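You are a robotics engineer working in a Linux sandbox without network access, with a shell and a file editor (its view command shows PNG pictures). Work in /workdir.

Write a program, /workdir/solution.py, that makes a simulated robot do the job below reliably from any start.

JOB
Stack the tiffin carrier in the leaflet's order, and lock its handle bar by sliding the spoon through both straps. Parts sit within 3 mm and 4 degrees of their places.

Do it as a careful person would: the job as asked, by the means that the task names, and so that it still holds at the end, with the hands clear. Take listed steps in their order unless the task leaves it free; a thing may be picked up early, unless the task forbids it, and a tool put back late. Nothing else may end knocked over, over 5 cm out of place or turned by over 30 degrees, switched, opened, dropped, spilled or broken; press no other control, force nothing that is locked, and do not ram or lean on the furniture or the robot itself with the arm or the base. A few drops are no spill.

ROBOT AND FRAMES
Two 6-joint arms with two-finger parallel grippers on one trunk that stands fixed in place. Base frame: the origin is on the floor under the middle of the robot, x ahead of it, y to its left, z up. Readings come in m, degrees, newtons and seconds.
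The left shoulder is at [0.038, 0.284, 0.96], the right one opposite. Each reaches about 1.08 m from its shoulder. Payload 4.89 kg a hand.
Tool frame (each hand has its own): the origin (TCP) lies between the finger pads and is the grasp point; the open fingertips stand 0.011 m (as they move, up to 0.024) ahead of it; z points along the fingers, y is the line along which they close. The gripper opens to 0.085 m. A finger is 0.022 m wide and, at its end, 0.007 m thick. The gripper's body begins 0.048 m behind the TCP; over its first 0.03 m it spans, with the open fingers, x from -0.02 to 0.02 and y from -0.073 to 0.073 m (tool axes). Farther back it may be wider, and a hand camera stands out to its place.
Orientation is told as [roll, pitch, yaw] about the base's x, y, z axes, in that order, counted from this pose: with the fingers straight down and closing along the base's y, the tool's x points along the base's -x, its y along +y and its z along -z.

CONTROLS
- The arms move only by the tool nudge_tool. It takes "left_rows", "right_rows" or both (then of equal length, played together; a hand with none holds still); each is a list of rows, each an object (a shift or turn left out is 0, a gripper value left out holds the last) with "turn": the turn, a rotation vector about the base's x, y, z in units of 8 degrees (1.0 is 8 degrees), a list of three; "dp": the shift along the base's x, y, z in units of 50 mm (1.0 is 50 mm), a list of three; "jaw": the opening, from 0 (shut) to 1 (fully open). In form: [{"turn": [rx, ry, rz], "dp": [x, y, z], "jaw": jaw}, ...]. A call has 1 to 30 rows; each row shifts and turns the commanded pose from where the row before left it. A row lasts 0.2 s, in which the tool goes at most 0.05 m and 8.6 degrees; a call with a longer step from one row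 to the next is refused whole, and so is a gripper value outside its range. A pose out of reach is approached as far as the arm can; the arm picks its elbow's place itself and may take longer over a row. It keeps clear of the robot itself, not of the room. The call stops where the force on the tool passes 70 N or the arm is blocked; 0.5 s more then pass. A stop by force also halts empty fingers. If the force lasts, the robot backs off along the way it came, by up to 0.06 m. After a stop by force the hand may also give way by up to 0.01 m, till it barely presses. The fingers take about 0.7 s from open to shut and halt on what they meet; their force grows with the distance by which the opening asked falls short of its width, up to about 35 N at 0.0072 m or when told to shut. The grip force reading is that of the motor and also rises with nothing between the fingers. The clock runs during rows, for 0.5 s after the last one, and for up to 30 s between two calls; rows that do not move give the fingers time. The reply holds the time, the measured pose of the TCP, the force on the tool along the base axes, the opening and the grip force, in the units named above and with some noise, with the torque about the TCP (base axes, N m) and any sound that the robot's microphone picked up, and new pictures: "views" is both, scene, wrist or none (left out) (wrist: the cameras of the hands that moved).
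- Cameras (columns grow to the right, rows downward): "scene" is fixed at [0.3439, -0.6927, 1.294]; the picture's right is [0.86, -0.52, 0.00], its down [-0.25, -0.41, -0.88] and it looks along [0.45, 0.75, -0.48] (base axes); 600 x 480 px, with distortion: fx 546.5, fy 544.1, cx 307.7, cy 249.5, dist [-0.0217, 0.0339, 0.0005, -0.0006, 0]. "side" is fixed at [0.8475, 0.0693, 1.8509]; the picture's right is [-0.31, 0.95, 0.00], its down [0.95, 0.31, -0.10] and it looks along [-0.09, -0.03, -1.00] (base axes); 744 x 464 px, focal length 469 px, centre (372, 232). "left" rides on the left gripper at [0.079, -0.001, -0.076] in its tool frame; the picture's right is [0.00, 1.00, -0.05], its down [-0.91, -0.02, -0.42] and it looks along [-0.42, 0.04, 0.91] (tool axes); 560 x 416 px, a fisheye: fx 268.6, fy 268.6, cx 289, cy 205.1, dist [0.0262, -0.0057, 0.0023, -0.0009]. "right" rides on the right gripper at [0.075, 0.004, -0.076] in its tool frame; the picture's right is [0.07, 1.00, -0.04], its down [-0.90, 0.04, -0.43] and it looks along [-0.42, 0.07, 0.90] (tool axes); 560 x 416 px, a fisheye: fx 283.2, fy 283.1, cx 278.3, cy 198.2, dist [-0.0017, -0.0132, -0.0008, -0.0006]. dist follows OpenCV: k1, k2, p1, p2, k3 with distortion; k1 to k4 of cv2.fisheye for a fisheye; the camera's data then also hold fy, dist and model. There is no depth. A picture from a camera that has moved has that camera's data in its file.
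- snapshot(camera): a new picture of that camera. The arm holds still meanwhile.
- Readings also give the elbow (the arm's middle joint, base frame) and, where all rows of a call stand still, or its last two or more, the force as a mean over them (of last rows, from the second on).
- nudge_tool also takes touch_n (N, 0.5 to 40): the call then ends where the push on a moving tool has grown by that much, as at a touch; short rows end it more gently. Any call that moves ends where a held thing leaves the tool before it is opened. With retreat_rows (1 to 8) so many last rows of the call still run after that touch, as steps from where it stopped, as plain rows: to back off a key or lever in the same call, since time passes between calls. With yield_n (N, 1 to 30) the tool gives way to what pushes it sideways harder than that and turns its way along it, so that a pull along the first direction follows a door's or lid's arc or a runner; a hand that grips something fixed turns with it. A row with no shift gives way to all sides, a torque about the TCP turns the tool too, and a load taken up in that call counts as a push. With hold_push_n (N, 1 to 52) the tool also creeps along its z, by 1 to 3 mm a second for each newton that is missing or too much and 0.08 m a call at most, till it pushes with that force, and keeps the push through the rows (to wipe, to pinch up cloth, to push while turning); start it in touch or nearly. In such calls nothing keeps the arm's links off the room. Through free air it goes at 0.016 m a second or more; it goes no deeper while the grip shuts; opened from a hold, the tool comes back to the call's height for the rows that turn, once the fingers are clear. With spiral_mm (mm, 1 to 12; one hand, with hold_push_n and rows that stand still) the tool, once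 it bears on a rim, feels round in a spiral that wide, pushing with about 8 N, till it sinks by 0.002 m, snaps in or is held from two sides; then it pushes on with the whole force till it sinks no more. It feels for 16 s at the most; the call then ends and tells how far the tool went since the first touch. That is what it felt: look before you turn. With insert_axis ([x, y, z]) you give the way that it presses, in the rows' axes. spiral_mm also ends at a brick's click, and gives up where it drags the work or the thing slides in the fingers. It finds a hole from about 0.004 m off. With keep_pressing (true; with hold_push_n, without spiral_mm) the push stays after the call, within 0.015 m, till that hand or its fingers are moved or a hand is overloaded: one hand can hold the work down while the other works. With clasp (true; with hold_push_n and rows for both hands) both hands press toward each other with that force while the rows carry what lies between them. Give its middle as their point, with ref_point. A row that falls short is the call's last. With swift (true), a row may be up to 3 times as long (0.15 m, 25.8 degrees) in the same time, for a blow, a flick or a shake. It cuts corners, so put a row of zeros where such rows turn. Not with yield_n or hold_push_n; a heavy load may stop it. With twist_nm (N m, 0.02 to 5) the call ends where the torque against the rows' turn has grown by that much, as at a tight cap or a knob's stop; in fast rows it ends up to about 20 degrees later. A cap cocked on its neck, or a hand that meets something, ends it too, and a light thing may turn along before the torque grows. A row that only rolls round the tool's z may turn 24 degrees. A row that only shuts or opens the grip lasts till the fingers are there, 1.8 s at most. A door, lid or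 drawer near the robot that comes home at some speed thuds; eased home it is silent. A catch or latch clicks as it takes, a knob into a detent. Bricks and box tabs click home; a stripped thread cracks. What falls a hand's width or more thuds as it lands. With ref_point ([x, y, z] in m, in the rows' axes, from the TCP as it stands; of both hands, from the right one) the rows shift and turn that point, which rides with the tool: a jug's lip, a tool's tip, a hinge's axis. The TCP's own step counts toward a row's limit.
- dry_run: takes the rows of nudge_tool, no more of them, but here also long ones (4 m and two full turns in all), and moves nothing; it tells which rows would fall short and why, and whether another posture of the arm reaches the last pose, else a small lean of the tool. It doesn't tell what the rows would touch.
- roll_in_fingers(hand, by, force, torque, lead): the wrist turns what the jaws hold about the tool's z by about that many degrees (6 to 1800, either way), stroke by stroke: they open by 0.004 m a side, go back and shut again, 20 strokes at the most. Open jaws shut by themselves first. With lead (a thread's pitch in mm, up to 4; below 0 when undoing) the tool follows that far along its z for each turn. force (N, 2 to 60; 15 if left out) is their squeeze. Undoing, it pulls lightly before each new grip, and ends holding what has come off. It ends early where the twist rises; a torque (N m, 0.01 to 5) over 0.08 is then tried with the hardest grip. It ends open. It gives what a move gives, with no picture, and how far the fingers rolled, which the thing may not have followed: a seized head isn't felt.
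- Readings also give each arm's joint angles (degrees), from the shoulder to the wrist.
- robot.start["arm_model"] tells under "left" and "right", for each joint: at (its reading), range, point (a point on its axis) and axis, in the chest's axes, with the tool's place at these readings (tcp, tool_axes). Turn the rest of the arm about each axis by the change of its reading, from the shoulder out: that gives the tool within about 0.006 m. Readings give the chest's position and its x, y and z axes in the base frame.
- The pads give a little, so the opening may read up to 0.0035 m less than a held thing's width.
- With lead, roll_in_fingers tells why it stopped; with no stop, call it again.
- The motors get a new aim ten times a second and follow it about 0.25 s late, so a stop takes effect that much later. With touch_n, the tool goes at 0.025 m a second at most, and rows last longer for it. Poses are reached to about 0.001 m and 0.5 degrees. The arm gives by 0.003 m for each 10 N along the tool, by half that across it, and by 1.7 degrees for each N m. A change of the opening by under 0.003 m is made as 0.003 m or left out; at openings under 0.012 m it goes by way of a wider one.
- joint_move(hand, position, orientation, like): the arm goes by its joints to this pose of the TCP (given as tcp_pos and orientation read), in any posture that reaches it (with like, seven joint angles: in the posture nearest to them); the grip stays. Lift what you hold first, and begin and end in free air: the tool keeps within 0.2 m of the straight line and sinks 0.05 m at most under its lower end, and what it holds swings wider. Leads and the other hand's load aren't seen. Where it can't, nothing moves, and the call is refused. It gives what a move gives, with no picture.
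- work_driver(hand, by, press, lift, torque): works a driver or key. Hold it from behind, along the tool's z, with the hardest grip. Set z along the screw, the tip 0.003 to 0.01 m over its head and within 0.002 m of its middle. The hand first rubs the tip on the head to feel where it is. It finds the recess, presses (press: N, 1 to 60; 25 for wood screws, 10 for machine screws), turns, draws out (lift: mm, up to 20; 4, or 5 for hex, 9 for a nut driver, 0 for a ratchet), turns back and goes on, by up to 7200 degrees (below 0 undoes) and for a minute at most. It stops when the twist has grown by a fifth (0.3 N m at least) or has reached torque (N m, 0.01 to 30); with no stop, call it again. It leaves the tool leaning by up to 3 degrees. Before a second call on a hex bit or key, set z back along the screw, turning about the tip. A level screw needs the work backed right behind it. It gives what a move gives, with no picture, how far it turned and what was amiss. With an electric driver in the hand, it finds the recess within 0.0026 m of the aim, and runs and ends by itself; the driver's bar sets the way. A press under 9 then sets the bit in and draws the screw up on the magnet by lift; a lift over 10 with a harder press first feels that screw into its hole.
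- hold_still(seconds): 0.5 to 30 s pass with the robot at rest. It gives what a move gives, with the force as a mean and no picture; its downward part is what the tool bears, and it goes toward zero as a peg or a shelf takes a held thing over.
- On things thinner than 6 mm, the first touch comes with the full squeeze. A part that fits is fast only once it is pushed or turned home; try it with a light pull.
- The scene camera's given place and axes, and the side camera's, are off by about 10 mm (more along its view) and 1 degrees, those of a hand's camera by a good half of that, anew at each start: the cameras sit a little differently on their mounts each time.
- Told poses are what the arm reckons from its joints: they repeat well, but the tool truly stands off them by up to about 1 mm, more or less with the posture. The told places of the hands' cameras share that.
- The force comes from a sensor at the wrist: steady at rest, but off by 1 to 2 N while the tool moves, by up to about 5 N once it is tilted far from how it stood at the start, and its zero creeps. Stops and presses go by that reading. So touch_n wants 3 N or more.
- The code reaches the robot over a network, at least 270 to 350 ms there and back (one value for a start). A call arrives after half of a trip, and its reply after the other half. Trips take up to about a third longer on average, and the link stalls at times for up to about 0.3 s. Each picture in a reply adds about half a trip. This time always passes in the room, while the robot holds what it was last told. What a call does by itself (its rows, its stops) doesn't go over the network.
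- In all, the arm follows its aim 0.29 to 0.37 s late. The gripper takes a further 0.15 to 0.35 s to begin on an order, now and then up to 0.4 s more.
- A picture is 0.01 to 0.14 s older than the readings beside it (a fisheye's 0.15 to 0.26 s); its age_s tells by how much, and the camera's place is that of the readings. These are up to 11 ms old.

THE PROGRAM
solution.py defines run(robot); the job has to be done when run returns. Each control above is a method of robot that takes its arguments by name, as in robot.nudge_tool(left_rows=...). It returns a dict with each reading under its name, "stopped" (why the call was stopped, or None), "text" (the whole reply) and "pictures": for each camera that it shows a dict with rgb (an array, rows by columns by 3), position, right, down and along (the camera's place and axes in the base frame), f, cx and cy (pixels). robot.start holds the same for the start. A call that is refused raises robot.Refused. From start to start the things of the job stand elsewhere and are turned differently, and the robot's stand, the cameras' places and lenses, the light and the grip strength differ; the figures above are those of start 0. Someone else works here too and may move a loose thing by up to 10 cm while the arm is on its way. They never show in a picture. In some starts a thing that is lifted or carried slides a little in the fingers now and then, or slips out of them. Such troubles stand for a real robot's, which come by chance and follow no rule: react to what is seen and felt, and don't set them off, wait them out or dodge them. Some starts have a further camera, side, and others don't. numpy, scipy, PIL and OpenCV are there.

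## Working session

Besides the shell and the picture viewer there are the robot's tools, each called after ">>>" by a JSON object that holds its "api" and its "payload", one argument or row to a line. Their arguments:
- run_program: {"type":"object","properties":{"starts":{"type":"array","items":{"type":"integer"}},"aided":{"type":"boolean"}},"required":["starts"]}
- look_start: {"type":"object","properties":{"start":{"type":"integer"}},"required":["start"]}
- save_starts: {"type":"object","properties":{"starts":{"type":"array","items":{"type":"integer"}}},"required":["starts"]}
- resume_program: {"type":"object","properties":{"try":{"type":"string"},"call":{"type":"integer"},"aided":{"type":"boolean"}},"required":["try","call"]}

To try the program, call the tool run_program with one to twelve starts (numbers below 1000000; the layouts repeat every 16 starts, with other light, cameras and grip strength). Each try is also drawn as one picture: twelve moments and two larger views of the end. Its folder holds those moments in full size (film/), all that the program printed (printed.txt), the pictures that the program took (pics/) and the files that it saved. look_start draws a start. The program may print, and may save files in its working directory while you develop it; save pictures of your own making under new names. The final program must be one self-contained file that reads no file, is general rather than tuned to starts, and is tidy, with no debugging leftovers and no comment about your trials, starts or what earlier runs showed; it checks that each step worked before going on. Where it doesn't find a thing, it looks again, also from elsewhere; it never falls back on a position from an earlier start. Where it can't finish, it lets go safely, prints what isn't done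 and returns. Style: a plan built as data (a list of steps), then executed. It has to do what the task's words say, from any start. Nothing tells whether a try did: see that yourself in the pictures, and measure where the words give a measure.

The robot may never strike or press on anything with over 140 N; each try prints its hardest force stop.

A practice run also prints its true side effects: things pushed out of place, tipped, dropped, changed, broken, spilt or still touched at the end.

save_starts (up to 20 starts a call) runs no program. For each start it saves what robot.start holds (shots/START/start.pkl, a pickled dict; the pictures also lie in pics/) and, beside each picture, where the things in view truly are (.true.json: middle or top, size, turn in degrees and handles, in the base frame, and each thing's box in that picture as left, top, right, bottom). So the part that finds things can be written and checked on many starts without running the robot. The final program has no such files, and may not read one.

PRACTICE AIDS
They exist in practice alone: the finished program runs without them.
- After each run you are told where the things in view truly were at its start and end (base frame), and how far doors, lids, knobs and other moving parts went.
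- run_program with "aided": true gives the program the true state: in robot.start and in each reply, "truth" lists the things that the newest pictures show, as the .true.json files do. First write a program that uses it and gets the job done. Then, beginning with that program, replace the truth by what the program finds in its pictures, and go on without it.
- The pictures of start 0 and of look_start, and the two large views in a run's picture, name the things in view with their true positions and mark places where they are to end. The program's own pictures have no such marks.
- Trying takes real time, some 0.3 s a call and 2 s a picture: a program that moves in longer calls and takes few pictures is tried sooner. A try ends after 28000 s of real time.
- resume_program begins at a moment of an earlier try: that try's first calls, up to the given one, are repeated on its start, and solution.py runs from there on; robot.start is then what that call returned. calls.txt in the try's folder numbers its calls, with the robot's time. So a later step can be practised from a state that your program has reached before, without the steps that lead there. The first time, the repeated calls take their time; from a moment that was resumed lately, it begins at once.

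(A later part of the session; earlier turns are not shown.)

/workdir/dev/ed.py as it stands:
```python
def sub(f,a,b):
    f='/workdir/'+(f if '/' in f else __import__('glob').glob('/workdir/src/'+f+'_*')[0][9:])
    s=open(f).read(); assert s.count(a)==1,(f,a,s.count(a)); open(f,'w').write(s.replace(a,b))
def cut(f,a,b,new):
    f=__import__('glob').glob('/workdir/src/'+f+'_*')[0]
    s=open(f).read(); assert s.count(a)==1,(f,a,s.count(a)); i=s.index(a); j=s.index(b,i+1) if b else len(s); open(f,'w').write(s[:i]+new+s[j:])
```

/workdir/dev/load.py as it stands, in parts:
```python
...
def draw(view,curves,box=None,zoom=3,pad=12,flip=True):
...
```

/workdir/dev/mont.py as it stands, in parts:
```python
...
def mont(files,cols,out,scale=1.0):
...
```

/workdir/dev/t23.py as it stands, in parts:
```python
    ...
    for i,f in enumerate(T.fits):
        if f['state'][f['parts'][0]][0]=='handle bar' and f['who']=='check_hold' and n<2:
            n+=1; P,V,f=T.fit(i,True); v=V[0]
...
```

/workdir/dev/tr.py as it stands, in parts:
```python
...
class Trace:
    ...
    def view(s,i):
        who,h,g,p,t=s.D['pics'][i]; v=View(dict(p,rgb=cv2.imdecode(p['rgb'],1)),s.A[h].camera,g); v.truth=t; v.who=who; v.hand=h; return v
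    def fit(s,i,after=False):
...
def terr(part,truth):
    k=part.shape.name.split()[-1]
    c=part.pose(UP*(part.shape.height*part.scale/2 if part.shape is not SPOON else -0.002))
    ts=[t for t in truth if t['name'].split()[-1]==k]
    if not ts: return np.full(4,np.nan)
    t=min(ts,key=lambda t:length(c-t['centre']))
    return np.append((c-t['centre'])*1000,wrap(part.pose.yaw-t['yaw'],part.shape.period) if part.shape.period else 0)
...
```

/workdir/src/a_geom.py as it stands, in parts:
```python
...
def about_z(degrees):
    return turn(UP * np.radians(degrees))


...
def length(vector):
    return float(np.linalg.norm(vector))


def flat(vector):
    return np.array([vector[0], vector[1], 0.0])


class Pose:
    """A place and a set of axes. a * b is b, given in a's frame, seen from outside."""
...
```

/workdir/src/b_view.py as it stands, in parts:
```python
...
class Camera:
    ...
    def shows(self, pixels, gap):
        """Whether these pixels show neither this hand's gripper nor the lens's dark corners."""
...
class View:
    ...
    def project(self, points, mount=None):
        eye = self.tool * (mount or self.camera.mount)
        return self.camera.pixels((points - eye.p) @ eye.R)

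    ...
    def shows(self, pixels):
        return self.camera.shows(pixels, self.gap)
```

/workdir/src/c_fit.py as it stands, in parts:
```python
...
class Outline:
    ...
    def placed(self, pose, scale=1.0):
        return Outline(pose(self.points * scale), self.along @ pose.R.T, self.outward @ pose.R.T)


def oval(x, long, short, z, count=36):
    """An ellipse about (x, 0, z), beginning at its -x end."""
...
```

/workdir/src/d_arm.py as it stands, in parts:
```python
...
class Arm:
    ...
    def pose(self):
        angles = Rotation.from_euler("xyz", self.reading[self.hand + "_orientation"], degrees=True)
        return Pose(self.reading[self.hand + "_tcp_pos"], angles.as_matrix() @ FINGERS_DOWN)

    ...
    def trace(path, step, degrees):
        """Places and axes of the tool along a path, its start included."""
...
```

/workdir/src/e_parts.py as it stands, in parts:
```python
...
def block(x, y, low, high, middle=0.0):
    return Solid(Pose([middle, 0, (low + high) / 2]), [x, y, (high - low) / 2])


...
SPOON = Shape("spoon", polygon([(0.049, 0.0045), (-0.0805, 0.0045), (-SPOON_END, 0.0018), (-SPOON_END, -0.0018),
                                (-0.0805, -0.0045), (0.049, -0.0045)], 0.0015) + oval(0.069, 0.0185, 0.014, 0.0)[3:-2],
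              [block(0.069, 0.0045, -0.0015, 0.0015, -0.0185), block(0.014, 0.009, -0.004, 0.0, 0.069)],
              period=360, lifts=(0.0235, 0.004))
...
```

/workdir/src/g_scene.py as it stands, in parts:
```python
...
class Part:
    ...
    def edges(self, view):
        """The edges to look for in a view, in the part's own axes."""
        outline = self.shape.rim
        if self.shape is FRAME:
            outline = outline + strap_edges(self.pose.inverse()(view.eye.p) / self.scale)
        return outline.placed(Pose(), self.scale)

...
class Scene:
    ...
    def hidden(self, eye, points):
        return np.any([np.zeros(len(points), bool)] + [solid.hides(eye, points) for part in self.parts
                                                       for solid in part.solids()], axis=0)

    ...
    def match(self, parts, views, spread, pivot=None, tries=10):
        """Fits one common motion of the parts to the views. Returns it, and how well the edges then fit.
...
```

View /workdir/dev/m1.png

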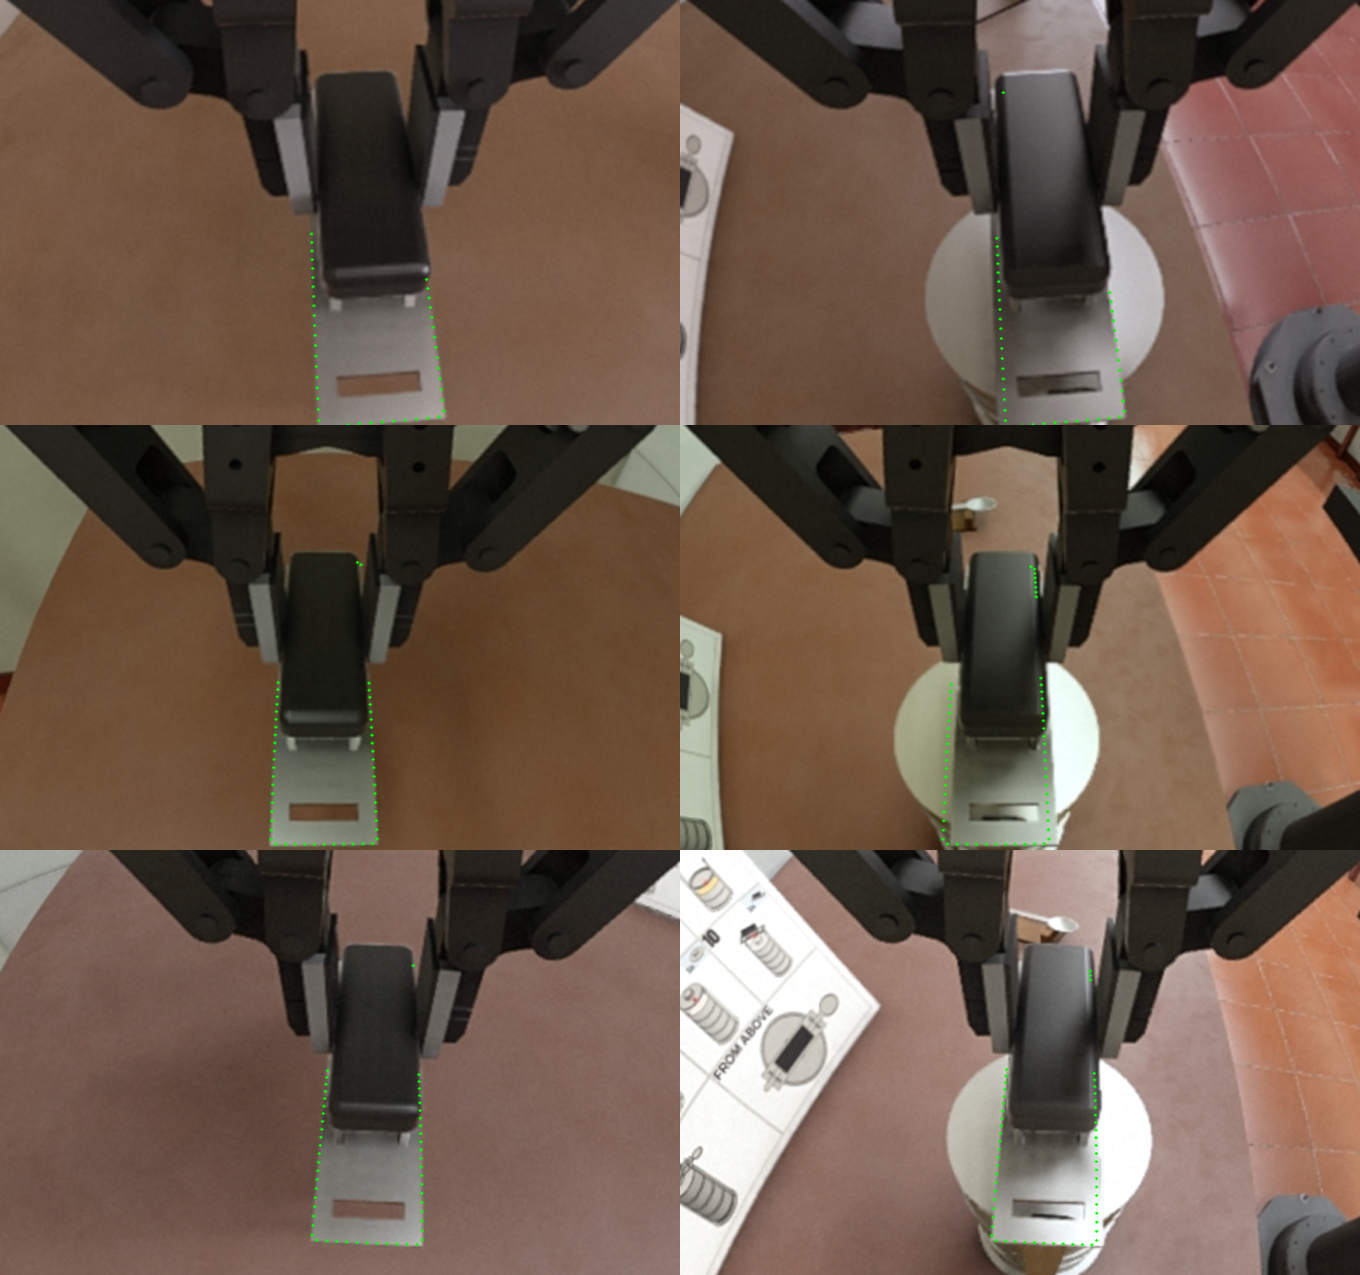

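```bash
cd /workdir/dev && python - <<'E'
from ed import *
sub('e',"oval(0.069, 0.0185, 0.014, 0.0)[3:-2]","oval(0.0692, 0.0183, 0.0138, 0.0015)[3:-2]")
sub('e',"block(0.014, 0.009, -0.004, 0.0, 0.069)","block(0.013, 0.009, -0.005, 0.0, 0.069)")
E
cat > t24.py <<'E'
from tr import *
import collections
np.set_printoptions(precision=2)
S=collections.defaultdict(list)
for f in sorted(glob.glob('/workdir/runs/01[24]*/trace.pkl')):
    run=f.split('/')[-2]; T=Trace(run); sc=T.S
    for i,f in enumerate(T.fits):
        if f['support']<0.4 or f['who'] not in('check_pile','follow_pile','is_seated','locate'): continue
        P,V,f=T.fit(i,True); p=P[0]
        if p.shape is SPOON: continue
        e0=terr(p,V[0].truth)
        if not abs(e0[:3]).max()<8: continue
        levels=np.array([0,.0025,.0375,.04,.075,.0775,.1125,.115,.152,.176])*sc.scale+sc.table
        levels=levels[{FRAME:[0],TIER:[0,1,3,5,7],DIVIDER:[0,2,4,6],LID:[0,8],BAR:[0,9]}[p.shape]]
        z=levels[abs(levels-(p.pose.p[2]-e0[2]/1000)).argmin()]
        if f['who']!='locate' and p.shape is TIER and z==sc.table: z=levels[1]
        p.pose=Pose([*p.pose.p[:2],z],about_z(p.pose.yaw))
        key=(f['who'],p.shape.name[-5:])
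        for name,sp in (('fix',(2,2,0,0,0)),('z',(2,2,0.3,0,0)),('ztilt',(2,2,0.3,.25,.25))):
            m,s=sc.match([p],V,sp+(1.5*bool(p.shape.period),),f['pivot'] and Pose(*f['pivot']),tries=2)
            q=Part(p.shape,m*p.pose,p.scale); S[key+(name,)].append(np.append(terr(q,V[0].truth),s))
for k in sorted(S):
    a=np.array(S[k]); print('%-12s %-6s %-6s %3d'%(*k,len(a)),'mean',a.mean(0),'sd',a.std(0)[:4])
E
time python t24.py
```

```text
check_pile   frame  fix    110 mean [ 0.12 -0.1  -0.22 -0.13  0.77] sd [0.62 0.44 0.42 0.35]
check_pile   frame  z      110 mean [ 0.13 -0.09 -0.23 -0.12  0.77] sd [0.59 0.44 0.43 0.34]
check_pile   frame  ztilt  110 mean [ 0.13 -0.1  -0.25 -0.12  0.78] sd [0.59 0.46 0.43 0.34]
follow_pile  frame  fix      7 mean [-0.13 -0.1  -0.21 -0.3   0.81] sd [0.76 0.41 0.45 0.33]
follow_pile  frame  z        7 mean [-0.08 -0.08 -0.3  -0.28  0.81] sd [0.75 0.43 0.49 0.3 ]
follow_pile  frame  ztilt    7 mean [ 0.03 -0.06 -0.28 -0.21  0.81] sd [0.74 0.47 0.48 0.26]
follow_pile  lid    fix     31 mean [-0.17  0.52 -0.34  0.    0.9 ] sd [0.75 0.37 0.32 0.  ]
follow_pile  lid    z       31 mean [-0.16  0.55 -0.2   0.    0.91] sd [0.75 0.37 0.34 0.  ]
follow_pile  lid    ztilt   31 mean [-0.16  0.55 -0.2   0.    0.91] sd [0.74 0.37 0.34 0.  ]
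follow_pile  plate  fix     22 mean [ 0.95  0.29 -0.62  0.    0.89] sd [1.09 0.74 0.45 0.  ]
follow_pile  plate  z       22 mean [ 0.94  0.3  -0.61  0.    0.89] sd [1.02 0.74 0.51 0.  ]
follow_pile  plate  ztilt   22 mean [ 0.95  0.28 -0.62  0.    0.9 ] sd [1.02 0.76 0.49 0.  ]
follow_pile  tier   fix     33 mean [-0.   -0.02 -0.34  0.    0.81] sd [0.85 0.57 0.36 0.  ]
follow_pile  tier   z       33 mean [-0.   -0.02 -0.33  0.    0.81] sd [0.85 0.57 0.36 0.  ]
follow_pile  tier   ztilt   33 mean [-0.   -0.02 -0.33  0.    0.81] sd [0.85 0.57 0.36 0.  ]
is_seated    e bar  fix      5 mean [ 0.19  0.4   0.2  -0.06  0.66] sd [0.6  0.39 0.52 0.34]
is_seated    e bar  z        5 mean [ 0.1   0.39  0.4  -0.02  0.67] sd [0.61 0.39 0.55 0.37]
is_seated    e bar  ztilt    5 mean [ 0.11  0.39  0.4  -0.01  0.67] sd [0.63 0.4  0.55 0.37]
is_seated    lid    fix      5 mean [-0.26  0.37 -0.18  0.    0.91] sd [0.68 0.55 0.29 0.  ]
is_seated    lid    z        5 mean [-0.29  0.37 -0.11  0.    0.92] sd [0.63 0.55 0.22 0.  ]
is_seated    lid    ztilt    5 mean [-0.29  0.37 -0.12  0.    0.93] sd [0.64 0.55 0.22 0.  ]
is_seated    plate  fix     20 mean [ 0.29  0.03 -0.5   0.    0.91] sd [0.74 0.44 0.37 0.  ]
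is_seated    plate  z       20 mean [ 0.27  0.04 -0.45  0.    0.91] sd [0.74 0.44 0.39 0.  ]
is_seated    plate  ztilt   20 mean [ 0.27  0.04 -0.46  0.    0.91] sd [0.74 0.45 0.39 0.  ]
is_seated    tier   fix     29 mean [ 0.05 -0.13 -0.31  0.    0.81] sd [0.75 0.57 0.37 0.  ]
is_seated    tier   z       29 mean [ 0.03 -0.13 -0.27  0.    0.81] sd [0.74 0.57 0.42 0.  ]
is_seated    tier   ztilt   29 mean [ 0.04 -0.14 -0.27  0.    0.81] sd [0.75 0.56 0.41 0.  ]
locate       e bar  fix     12 mean [ 0.13  0.15 -0.11 -0.17  0.82] sd [0.67 0.45 0.34 0.24]
locate       e bar  z       12 mean [ 0.12  0.18  0.09 -0.17  0.83] sd [0.67 0.44 0.36 0.24]
locate       e bar  ztilt   12 mean [ 0.11  0.19  0.07 -0.17  0.83] sd [0.68 0.42 0.37 0.24]
locate       frame  fix     16 mean [-0.06 -0.38 -0.32 -0.05  0.82] sd [0.8  0.82 0.39 0.35]
locate       frame  z       16 mean [-0.11 -0.32 -0.14 -0.04  0.83] sd [0.76 0.82 0.4  0.3 ]
locate       frame  ztilt   16 mean [-0.14 -0.37 -0.15  0.01  0.83] sd [0.79 0.74 0.43 0.37]
locate       lid    fix      8 mean [-0.28  0.11  0.23  0.    0.96] sd [0.49 0.31 0.32 0.  ]
locate       lid    z        8 mean [-0.3   0.1   0.26  0.    0.98] sd [0.4  0.34 0.49 0.  ]
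locate       lid    ztilt    8 mean [-0.3   0.11  0.25  0.    0.98] sd [0.4  0.34 0.47 0.  ]
locate       plate  fix     38 mean [ 0.01 -0.1   0.01  0.    0.96] sd [0.54 0.61 0.2  0.  ]
locate       plate  z       38 mean [-0.01 -0.08  0.11  0.    0.98] sd [0.5  0.6  0.31 0.  ]
locate       plate  ztilt   38 mean [-0.01 -0.08  0.1   0.    0.98] sd [0.51 0.61 0.29 0.  ]
locate       tier   fix     46 mean [-0.22  0.07 -0.02  0.    0.87] sd [0.56 0.58 0.37 0.  ]
locate       tier   z       46 mean [-0.26  0.04  0.08  0.    0.89] sd [0.55 0.59 0.49 0.  ]
locate       tier   ztilt   46 mean [-0.21  0.05  0.05  0.    0.9 ] sd [0.55 0.58 0.48 0.  ]
real	0m11.895s
user	0m11.888s
sys	0m0.168s
```

```bash
cd /workdir/dev && cat > t25.py <<'E'
from tr import *
import collections
np.set_printoptions(precision=2)
S=collections.defaultdict(list); ims=[]
for f in sorted(glob.glob('/workdir/runs/014*/trace.pkl')):
    run=f.split('/')[-2]; T=Trace(run); sc=T.S
    for i,f in enumerate(T.fits):
        if f['support']<0.4 or f['who'] not in('follow_pile',) or T.fits[i-1]['who']!='check_hold': continue
        P,V,f=T.fit(i,True); p=P[0]
        held=sc.parts[T.fits[i-1]['parts'][0]]; eh=terr(held,V[0].truth)
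        if held.shape is BAR: continue
        e0=terr(p,V[0].truth)
        dz=sc.table-sc.all(FRAME)[0].pose.p[2]
        for q in sc.parts:
            if q is not held and length(flat(q.pose.p-p.pose.p))<0.01: q.pose=Pose(q.pose.p+UP*dz,about_z(q.pose.yaw))
        for part in (p,sc.all(FRAME)[0]):
            m,s=sc.match([part],V,(2,2,0,0,0,0),tries=2)
            q=Part(part.shape,m*part.pose,part.scale); e=terr(q,V[0].truth)-eh; S[p.shape.name[-5:],part.shape.name[-5:]].append(np.append(e,s))
            if part.shape is DIVIDER and e[0]>1.3 and len(ims)<4:
                v=V[0]; pts=[k.edges(v).placed(k.pose).points for k in (q,held)]; pts=[k[~sc.hidden(v.eye.p,k)&v.shows(v.project(k))] for k in pts]
                ims.append(draw(v,pts,box=[0,60,560,416],zoom=1.4)); print(run,e,eh)
for k in sorted(S):
    a=np.array(S[k]); print('%-6s %-6s %3d'%(*k,len(a)),'mean',a.mean(0),'sd',a.std(0)[:4],a[:,4].min())
mont(ims,2,'/workdir/dev/m1.png',1.0)
E
time python t25.py
```

```text
014_start32 [ 2.02  0.24 -0.92  0.  ] [0.8  0.43 0.39 0.  ]
014_start32 [ 1.84  1.19 -1.44  0.  ] [ 0.78 -0.    1.35  0.  ]
014_start32 [ 1.37  0.03 -0.57  0.  ] [ 1.11 -0.37 -0.35  0.  ]
014_start42 [ 1.48  0.65 -0.65  0.  ] [ 0.46 -0.59  1.13  0.  ]
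frame  frame   14 mean [-0.45 -0.46  0.38 -0.36  0.8 ] sd [0.51 0.4  0.55 0.32] 0.7283568926386066
plate  frame   22 mean [-0.18  0.05  0.19 -0.16  0.72] sd [0.46 0.64 0.91 0.25] 0.5904617508190101
plate  plate   22 mean [-0.5   0.23  0.96  0.    0.86] sd [1.33 0.71 1.22 0.  ] 0.6960408530088855
tier   frame   33 mean [-0.02 -0.11 -0.43 -0.22  0.74] sd [0.7  0.5  0.72 0.34] 0.5768498718463388
tier   tier    33 mean [0.02 0.04 0.58 0.   0.8 ] sd [0.65 0.5  1.07 0.  ] 0.5551747726551055
real	0m2.091s
user	0m2.120s
sys	0m0.147s
```

View /workdir/dev/m1.png

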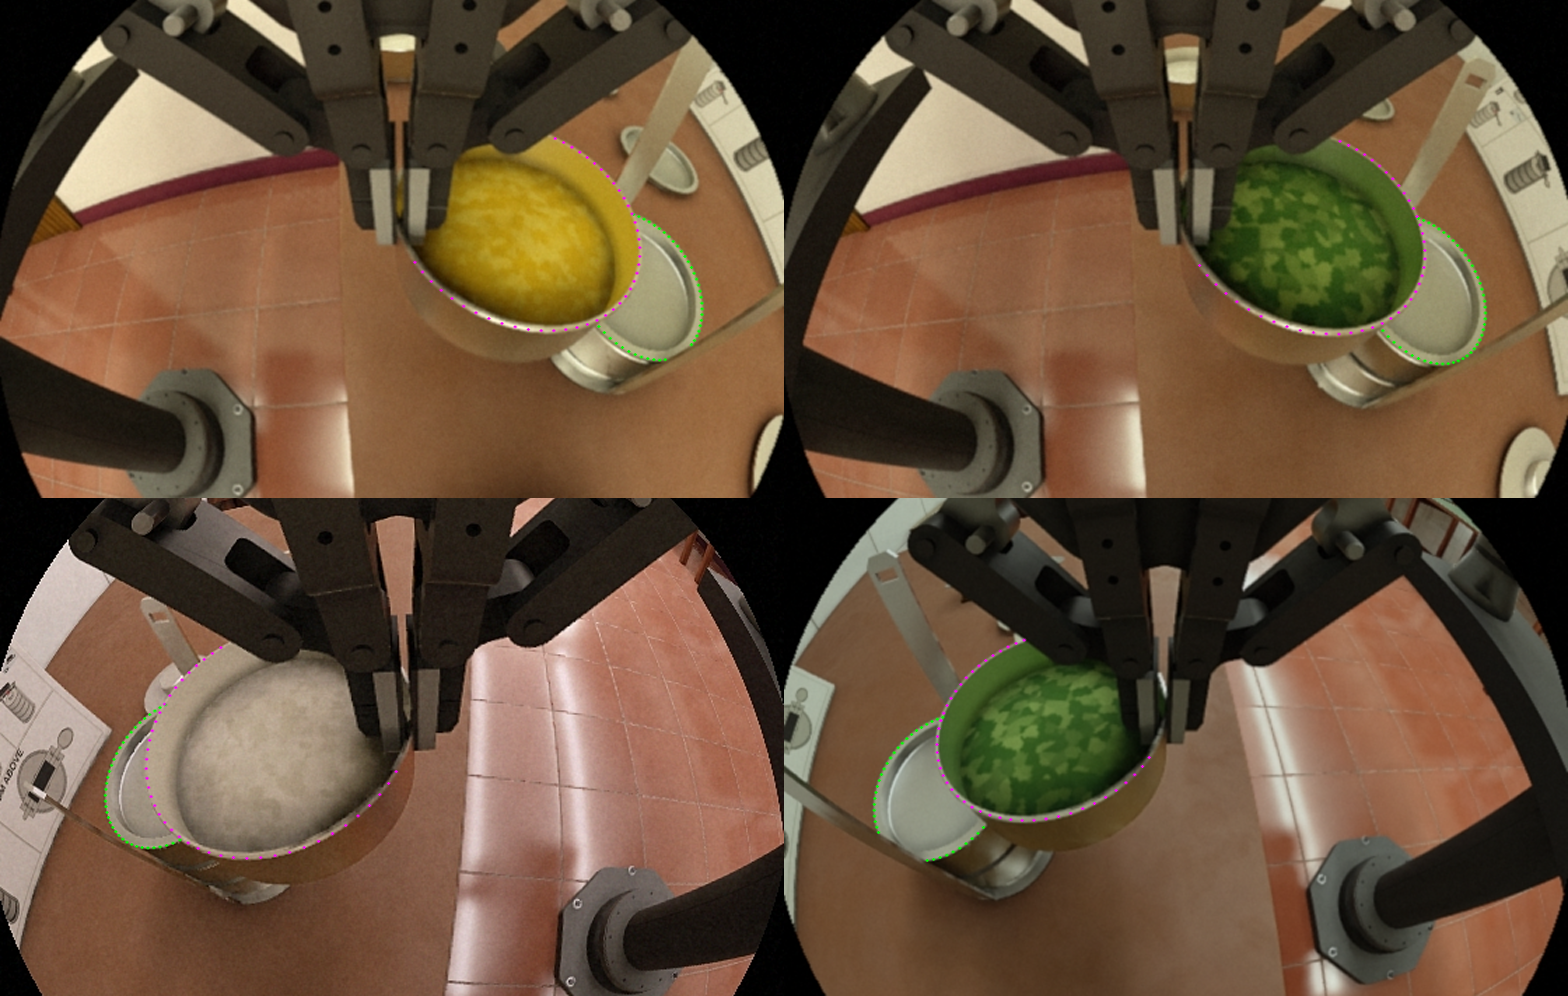

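```bash
cd /workdir/dev && cat > t26.py <<'E'
from tr import *
np.set_printoptions(precision=1)
def pitch(p): return np.degrees(np.arcsin(p.pose.R[2,0]))
for f in sorted(glob.glob('/workdir/runs/01[24]*/trace.pkl')):
    run=f.split('/')[-2]; T=Trace(run); sc=T.S; n=0
    for i,f in enumerate(T.fits):
        if f['state'][f['parts'][0]][0]!='spoon' or f['support']<0.4: continue
        P,V,f=T.fit(i,True); p=P[0]; V=[T.view(k) for k in f['views']]
        tr=sum([v.truth for v in V],[]); e=terr(p,tr); n+=1
        if n>5+3*('45' in run): break
        t=[t for t in tr if t['name'].endswith('spoon')][0]
        p.pose=Pose(p.pose.p-e[:3]/1000,about_z(p.pose.yaw))
        if len(V)==1:
            m,s=sc.match([p],V,(3,2,1.5,0,0 if f['who']=='locate' else 3,1),p.pose,tries=4); p.pose=m*p.pose
            print(run,f['who'],'sup %.2f'%s,terr(p,tr),'pitch %.1f/%d'%(pitch(p),t['tilt']),'lift %.1f'%((t['centre'][2]+0.002-sc.table)/sc.scale*1e3))
        else:
            V=V[1:]; out=''
            for q in sc.parts:
                if q is not p: e=terr(q,tr); q.pose=Pose(q.pose.p-np.nan_to_num(e[:3])/1000,about_z(q.pose.yaw))
            for q in sc.all(BAR)+sc.all(LID):
                m,s=sc.match([q],V,(0,2,1.5,0,0,0),tries=6); out+=' %s %.2f %s'%(q.label[-3:],s,terr(Part(q.shape,m*q.pose,q.scale),tr)[1:3])
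            m,s=sc.match([p],V,(3,0,3,0,3,0),p.pose,tries=12); p.pose=m*p.pose
            print(run,'side sup %.2f'%s,terr(p,tr)[1:3],'pitch %.1f/%d'%(pitch(p),t['tilt']),out)
E
time python t26.py
```

```text
014_start32 locate sup 0.93 [ 0.9  0.1 -0.2  0.3] pitch 0.0/0 lift 24.3
014_start32 check_hold sup 0.87 [ 1.4 -0.  -0.6  0.1] pitch -1.1/1 lift 59.3
014_start32 side sup 0.83 [0.8 0.7] pitch 0.9/1  bar 0.66 [0.4 1. ] lid 0.73 [0.3 0.9]
014_start32 side sup 0.82 [0.2 0.6] pitch -0.2/1  bar 0.66 [0.2 0.9] lid 0.72 [-0.   0.7]
014_start32 side sup 0.81 [-0.4  0.3] pitch -0.3/1  bar 0.63 [0.1 0.9] lid 0.75 [0.2 0.8]
014_start33 locate sup 0.89 [ 1.5 -0.6 -2.2 -0. ] pitch 0.0/1 lift 26.0
014_start33 check_hold sup 0.78 [ 1.1  0.4 -3.   0. ] pitch 0.6/1 lift 62.7
014_start33 side sup 0.70 [-1.3 -0.7] pitch -2.2/2  bar 0.59 [-0.3 -0.7] lid 0.92 [ 0.1 -0.4]
014_start33 side sup 0.64 [-1.5 -1. ] pitch -0.7/1  bar 0.57 [-0.1 -0.8] lid 0.87 [ 0.2 -0.4]
014_start33 side sup 0.60 [-1.5 -0.4] pitch -0.4/1  bar 0.59 [-0.2 -0.9] lid 0.91 [ 0.1 -0.4]
014_start42 locate sup 0.90 [ 0.6  1.5 -1.   0.2] pitch 0.0/0 lift 24.1
014_start42 check_hold sup 0.82 [ 0.7  1.1 -1.4  0.2] pitch -0.5/0 lift 59.6
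014_start42 side sup 0.82 [0.7 1.9] pitch 0.7/1  bar 0.58 [1.1 1.8] lid 0.78 [0.2 1.5]
014_start42 side sup 0.81 [0.9 1.3] pitch 0.3/0  bar 0.57 [1.1 1.7] lid 0.75 [0.3 1.3]
014_start42 side sup 0.77 [-0.2  0.5] pitch 0.2/1  bar 0.33 [-2.4 -0.8] lid 0.77 [ 0.8 -3.5]
014_start45 locate sup 0.68 [-0.   2.9 -2.5  0.4] pitch 0.0/1 lift 25.7
014_start45 check_hold sup 0.69 [-0.1  0.6 -4.1  0.6] pitch 4.0/2 lift 66.3
014_start45 locate sup 0.76 [-0.3  1.6 -0.7 -0.3] pitch 0.0/1 lift 4.3
014_start45 locate sup 0.77 [-0.5 -0.3 -2.1 -0.2] pitch 0.0/1 lift 4.3
014_start45 check_hold sup 0.70 [-0.4 -1.1 -2.8 -0.5] pitch 2.4/1 lift 63.3
014_start45 side sup 0.80 [-0.8 -0.1] pitch -4.0/4  bar 0.76 [0.2 1.8] lid 0.82 [-0.9  0.7]
014_start45 side sup 0.79 [-0.6 -0.1] pitch 0.1/0  bar 0.75 [0.1 1.7] lid 0.84 [-0.8  0.7]
014_start45 side sup 0.77 [-0.3 -0.1] pitch 0.1/0  bar 0.71 [0.  1.6] lid 0.83 [-0.8  0.7]
real	0m2.420s
user	0m2.432s
sys	0m0.155s
```

```bash
cd /workdir/dev && cat > t27.py <<'E'
from tr import *
import json
for s in sorted(glob.glob('/workdir/shots/*'),key=lambda s:int(s.split('/')[-1]))[:20]:
    tr={}
    for f in glob.glob(s+'/**/*.true.json',recursive=True):
        d=json.load(open(f))
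        for t in (d if isinstance(d,list) else d.get('things',[])): tr[t['name'].split()[-1]]=t
    if 'spoon' in tr and 'frame' in tr:
        sp,fr=tr['spoon'],tr['frame']; print(s.split('/')[-1],fr['size'][2],sp['size'],sp['tilt'],round(sp['centre'][2]-fr['centre'][2]+fr['size'][2]/2,4),end=' | ')
ims=[]
for run,k in (('014_start45',73),('014_start45',74),('014_start33',74),('014_start33',75),('014_start32',67),('014_start32',68)):
    T=Trace(run); P,V,f=T.fit(k,True); p=P[0]; v=V[0]
    m,s=T.S.match([p],V,(3,2,1.5,0,0 if f['who']=='locate' else 3,1),p.pose,tries=4); p.pose=m*p.pose
    q=p.edges(v).placed(p.pose).points
    ims.append(draw(v,[q[v.shows(v.project(q))]],box=[225,120,335,416],zoom=2.6))
mont(ims,6,'/workdir/dev/m1.png',1.0)
E
python t27.py
```

```text
0 0.195 [0.175, 0.028, 0.007] 0 0.0225 | 1 0.197 [0.177, 0.028, 0.007] 1 0.0235 | 2 0.198 [0.178, 0.028, 0.007] 0 0.022 | 3 0.197 [0.177, 0.028, 0.007] 0 0.0225 | 4 0.196 [0.176, 0.028, 0.007] 0 0.022 | 5 0.205 [0.184, 0.029, 0.007] 1 0.0245 | 6 0.197 [0.177, 0.028, 0.007] 0 0.0205 | 7 0.203 [0.182, 0.029, 0.007] 0 0.0215 | 8 0.2 [0.18, 0.028, 0.007] 1 0.023 | 9 0.195 [0.175, 0.027, 0.007] 1 0.0225 | 10 0.204 [0.183, 0.029, 0.007] 0 0.023 | 11 0.199 [0.179, 0.028, 0.007] 1 0.0215 | 12 0.2 [0.18, 0.028, 0.007] 0 0.023 | 13 0.192 [0.173, 0.027, 0.007] 1 0.023 | 14 0.196 [0.176, 0.028, 0.007] 1 0.023 | 15 0.202 [0.182, 0.029, 0.007] 1 0.024 | 16 0.195 [0.175, 0.028, 0.007] 0 0.0225 | 17 0.197 [0.177, 0.028, 0.007] 1 0.0235 | 18 0.198 [0.178, 0.028, 0.007] 0 0.022 | 19 0.197 [0.177, 0.028, 0.007] 0 0.0225 | 
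```

View /workdir/dev/m1.png

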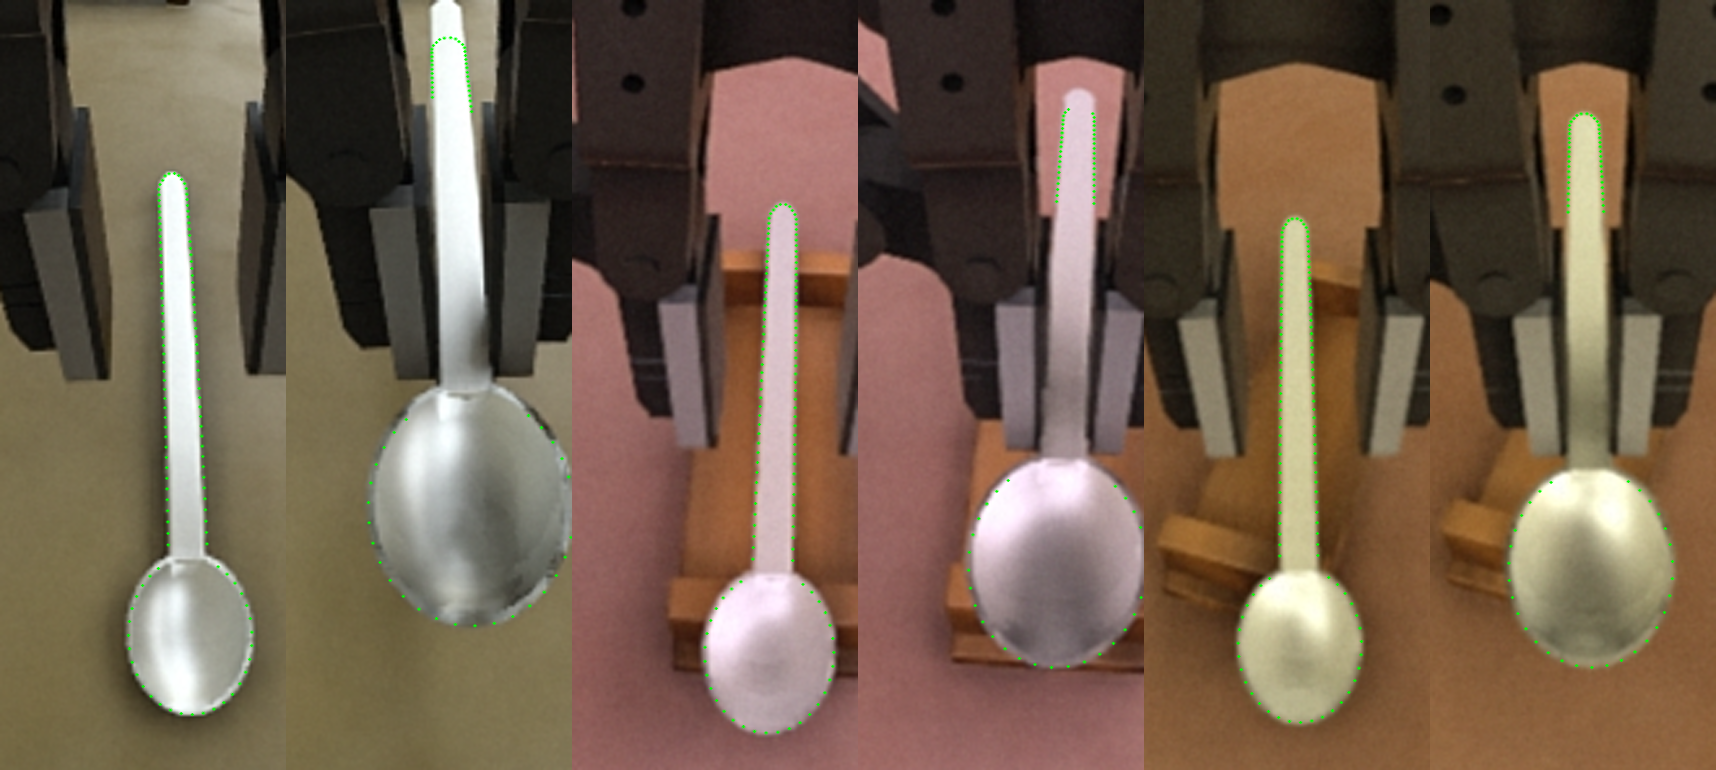

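```bash
cd /workdir && grep -h -B4 -A9 "TROUBLE take the fingers met" runs/01[24]*/log.txt | sed -E 's/yaw 0.0 //; s/\[-?0.0 -?0.0 -?0.0\] //g; s/tilt 0.0\/0$//; s/ +/ /g' | cut -c1-130
```

```text
 99 stack tier
 99 take tier left lean0 
 104 fit1 locate tier [17] sup 0.89 moved [-0.3 -0.2 0.1] err [-0.7 -0.7 -0.1] 
 109 lower True [0.3 0.8 6.0] F [-0.1, -0.2, 1.5]
 109 TROUBLE take the fingers met something above the tier
 109 TROUBLE stack the fingers met something above the tier
 109 recover
 109 let_go left
 112 overview 
 170 stand_frame
 178 fit2 check_pile frame [30] sup 0.73 moved [-0.2 -0.8 -0.2] [-0.2 -0.0 -0.9] err [-1.2 -0.0 0.7] yaw -0.9 tilt 0.2/0
 178 stack tier
 178 take tier left lean0 
 183 fit3 locate tier [31] sup 0.90 moved [0.6 -0.5 0.1] err [-0.9 -0.5 -0.2] 
--
 419 stack divider plate
 419 take divider plate left lean0 
 424 fit44 locate plate [50] sup 0.98 moved [-0.3 -0.2 0.5] err [0.7 -0.2 0.5] 
 430 lower True [-0.2 -0.2 5.0] F [-0.1, -0.6, 1.3]
 430 TROUBLE take the fingers met something above the divider plate
 430 TROUBLE stack the fingers met something above the divider plate
 430 recover
 430 let_go left
 434 overview 
 496 stack divider plate
 496 take divider plate left lean0 
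 505 fit45 locate plate [63] sup 0.98 moved [-0.9 -0.3 0.3] err [0.1 0.7 0.2] 
 512 lower True [-0.2 0.6 -1.0] F [0.5, 0.2, 0.5]
 518 fit46 check_hold plate [64] sup 0.92 moved [0.1 0.2 0.6] [-0.2 0.1 -0.0] err [0.8 0.3 1.0] tilt 0.1/0
```

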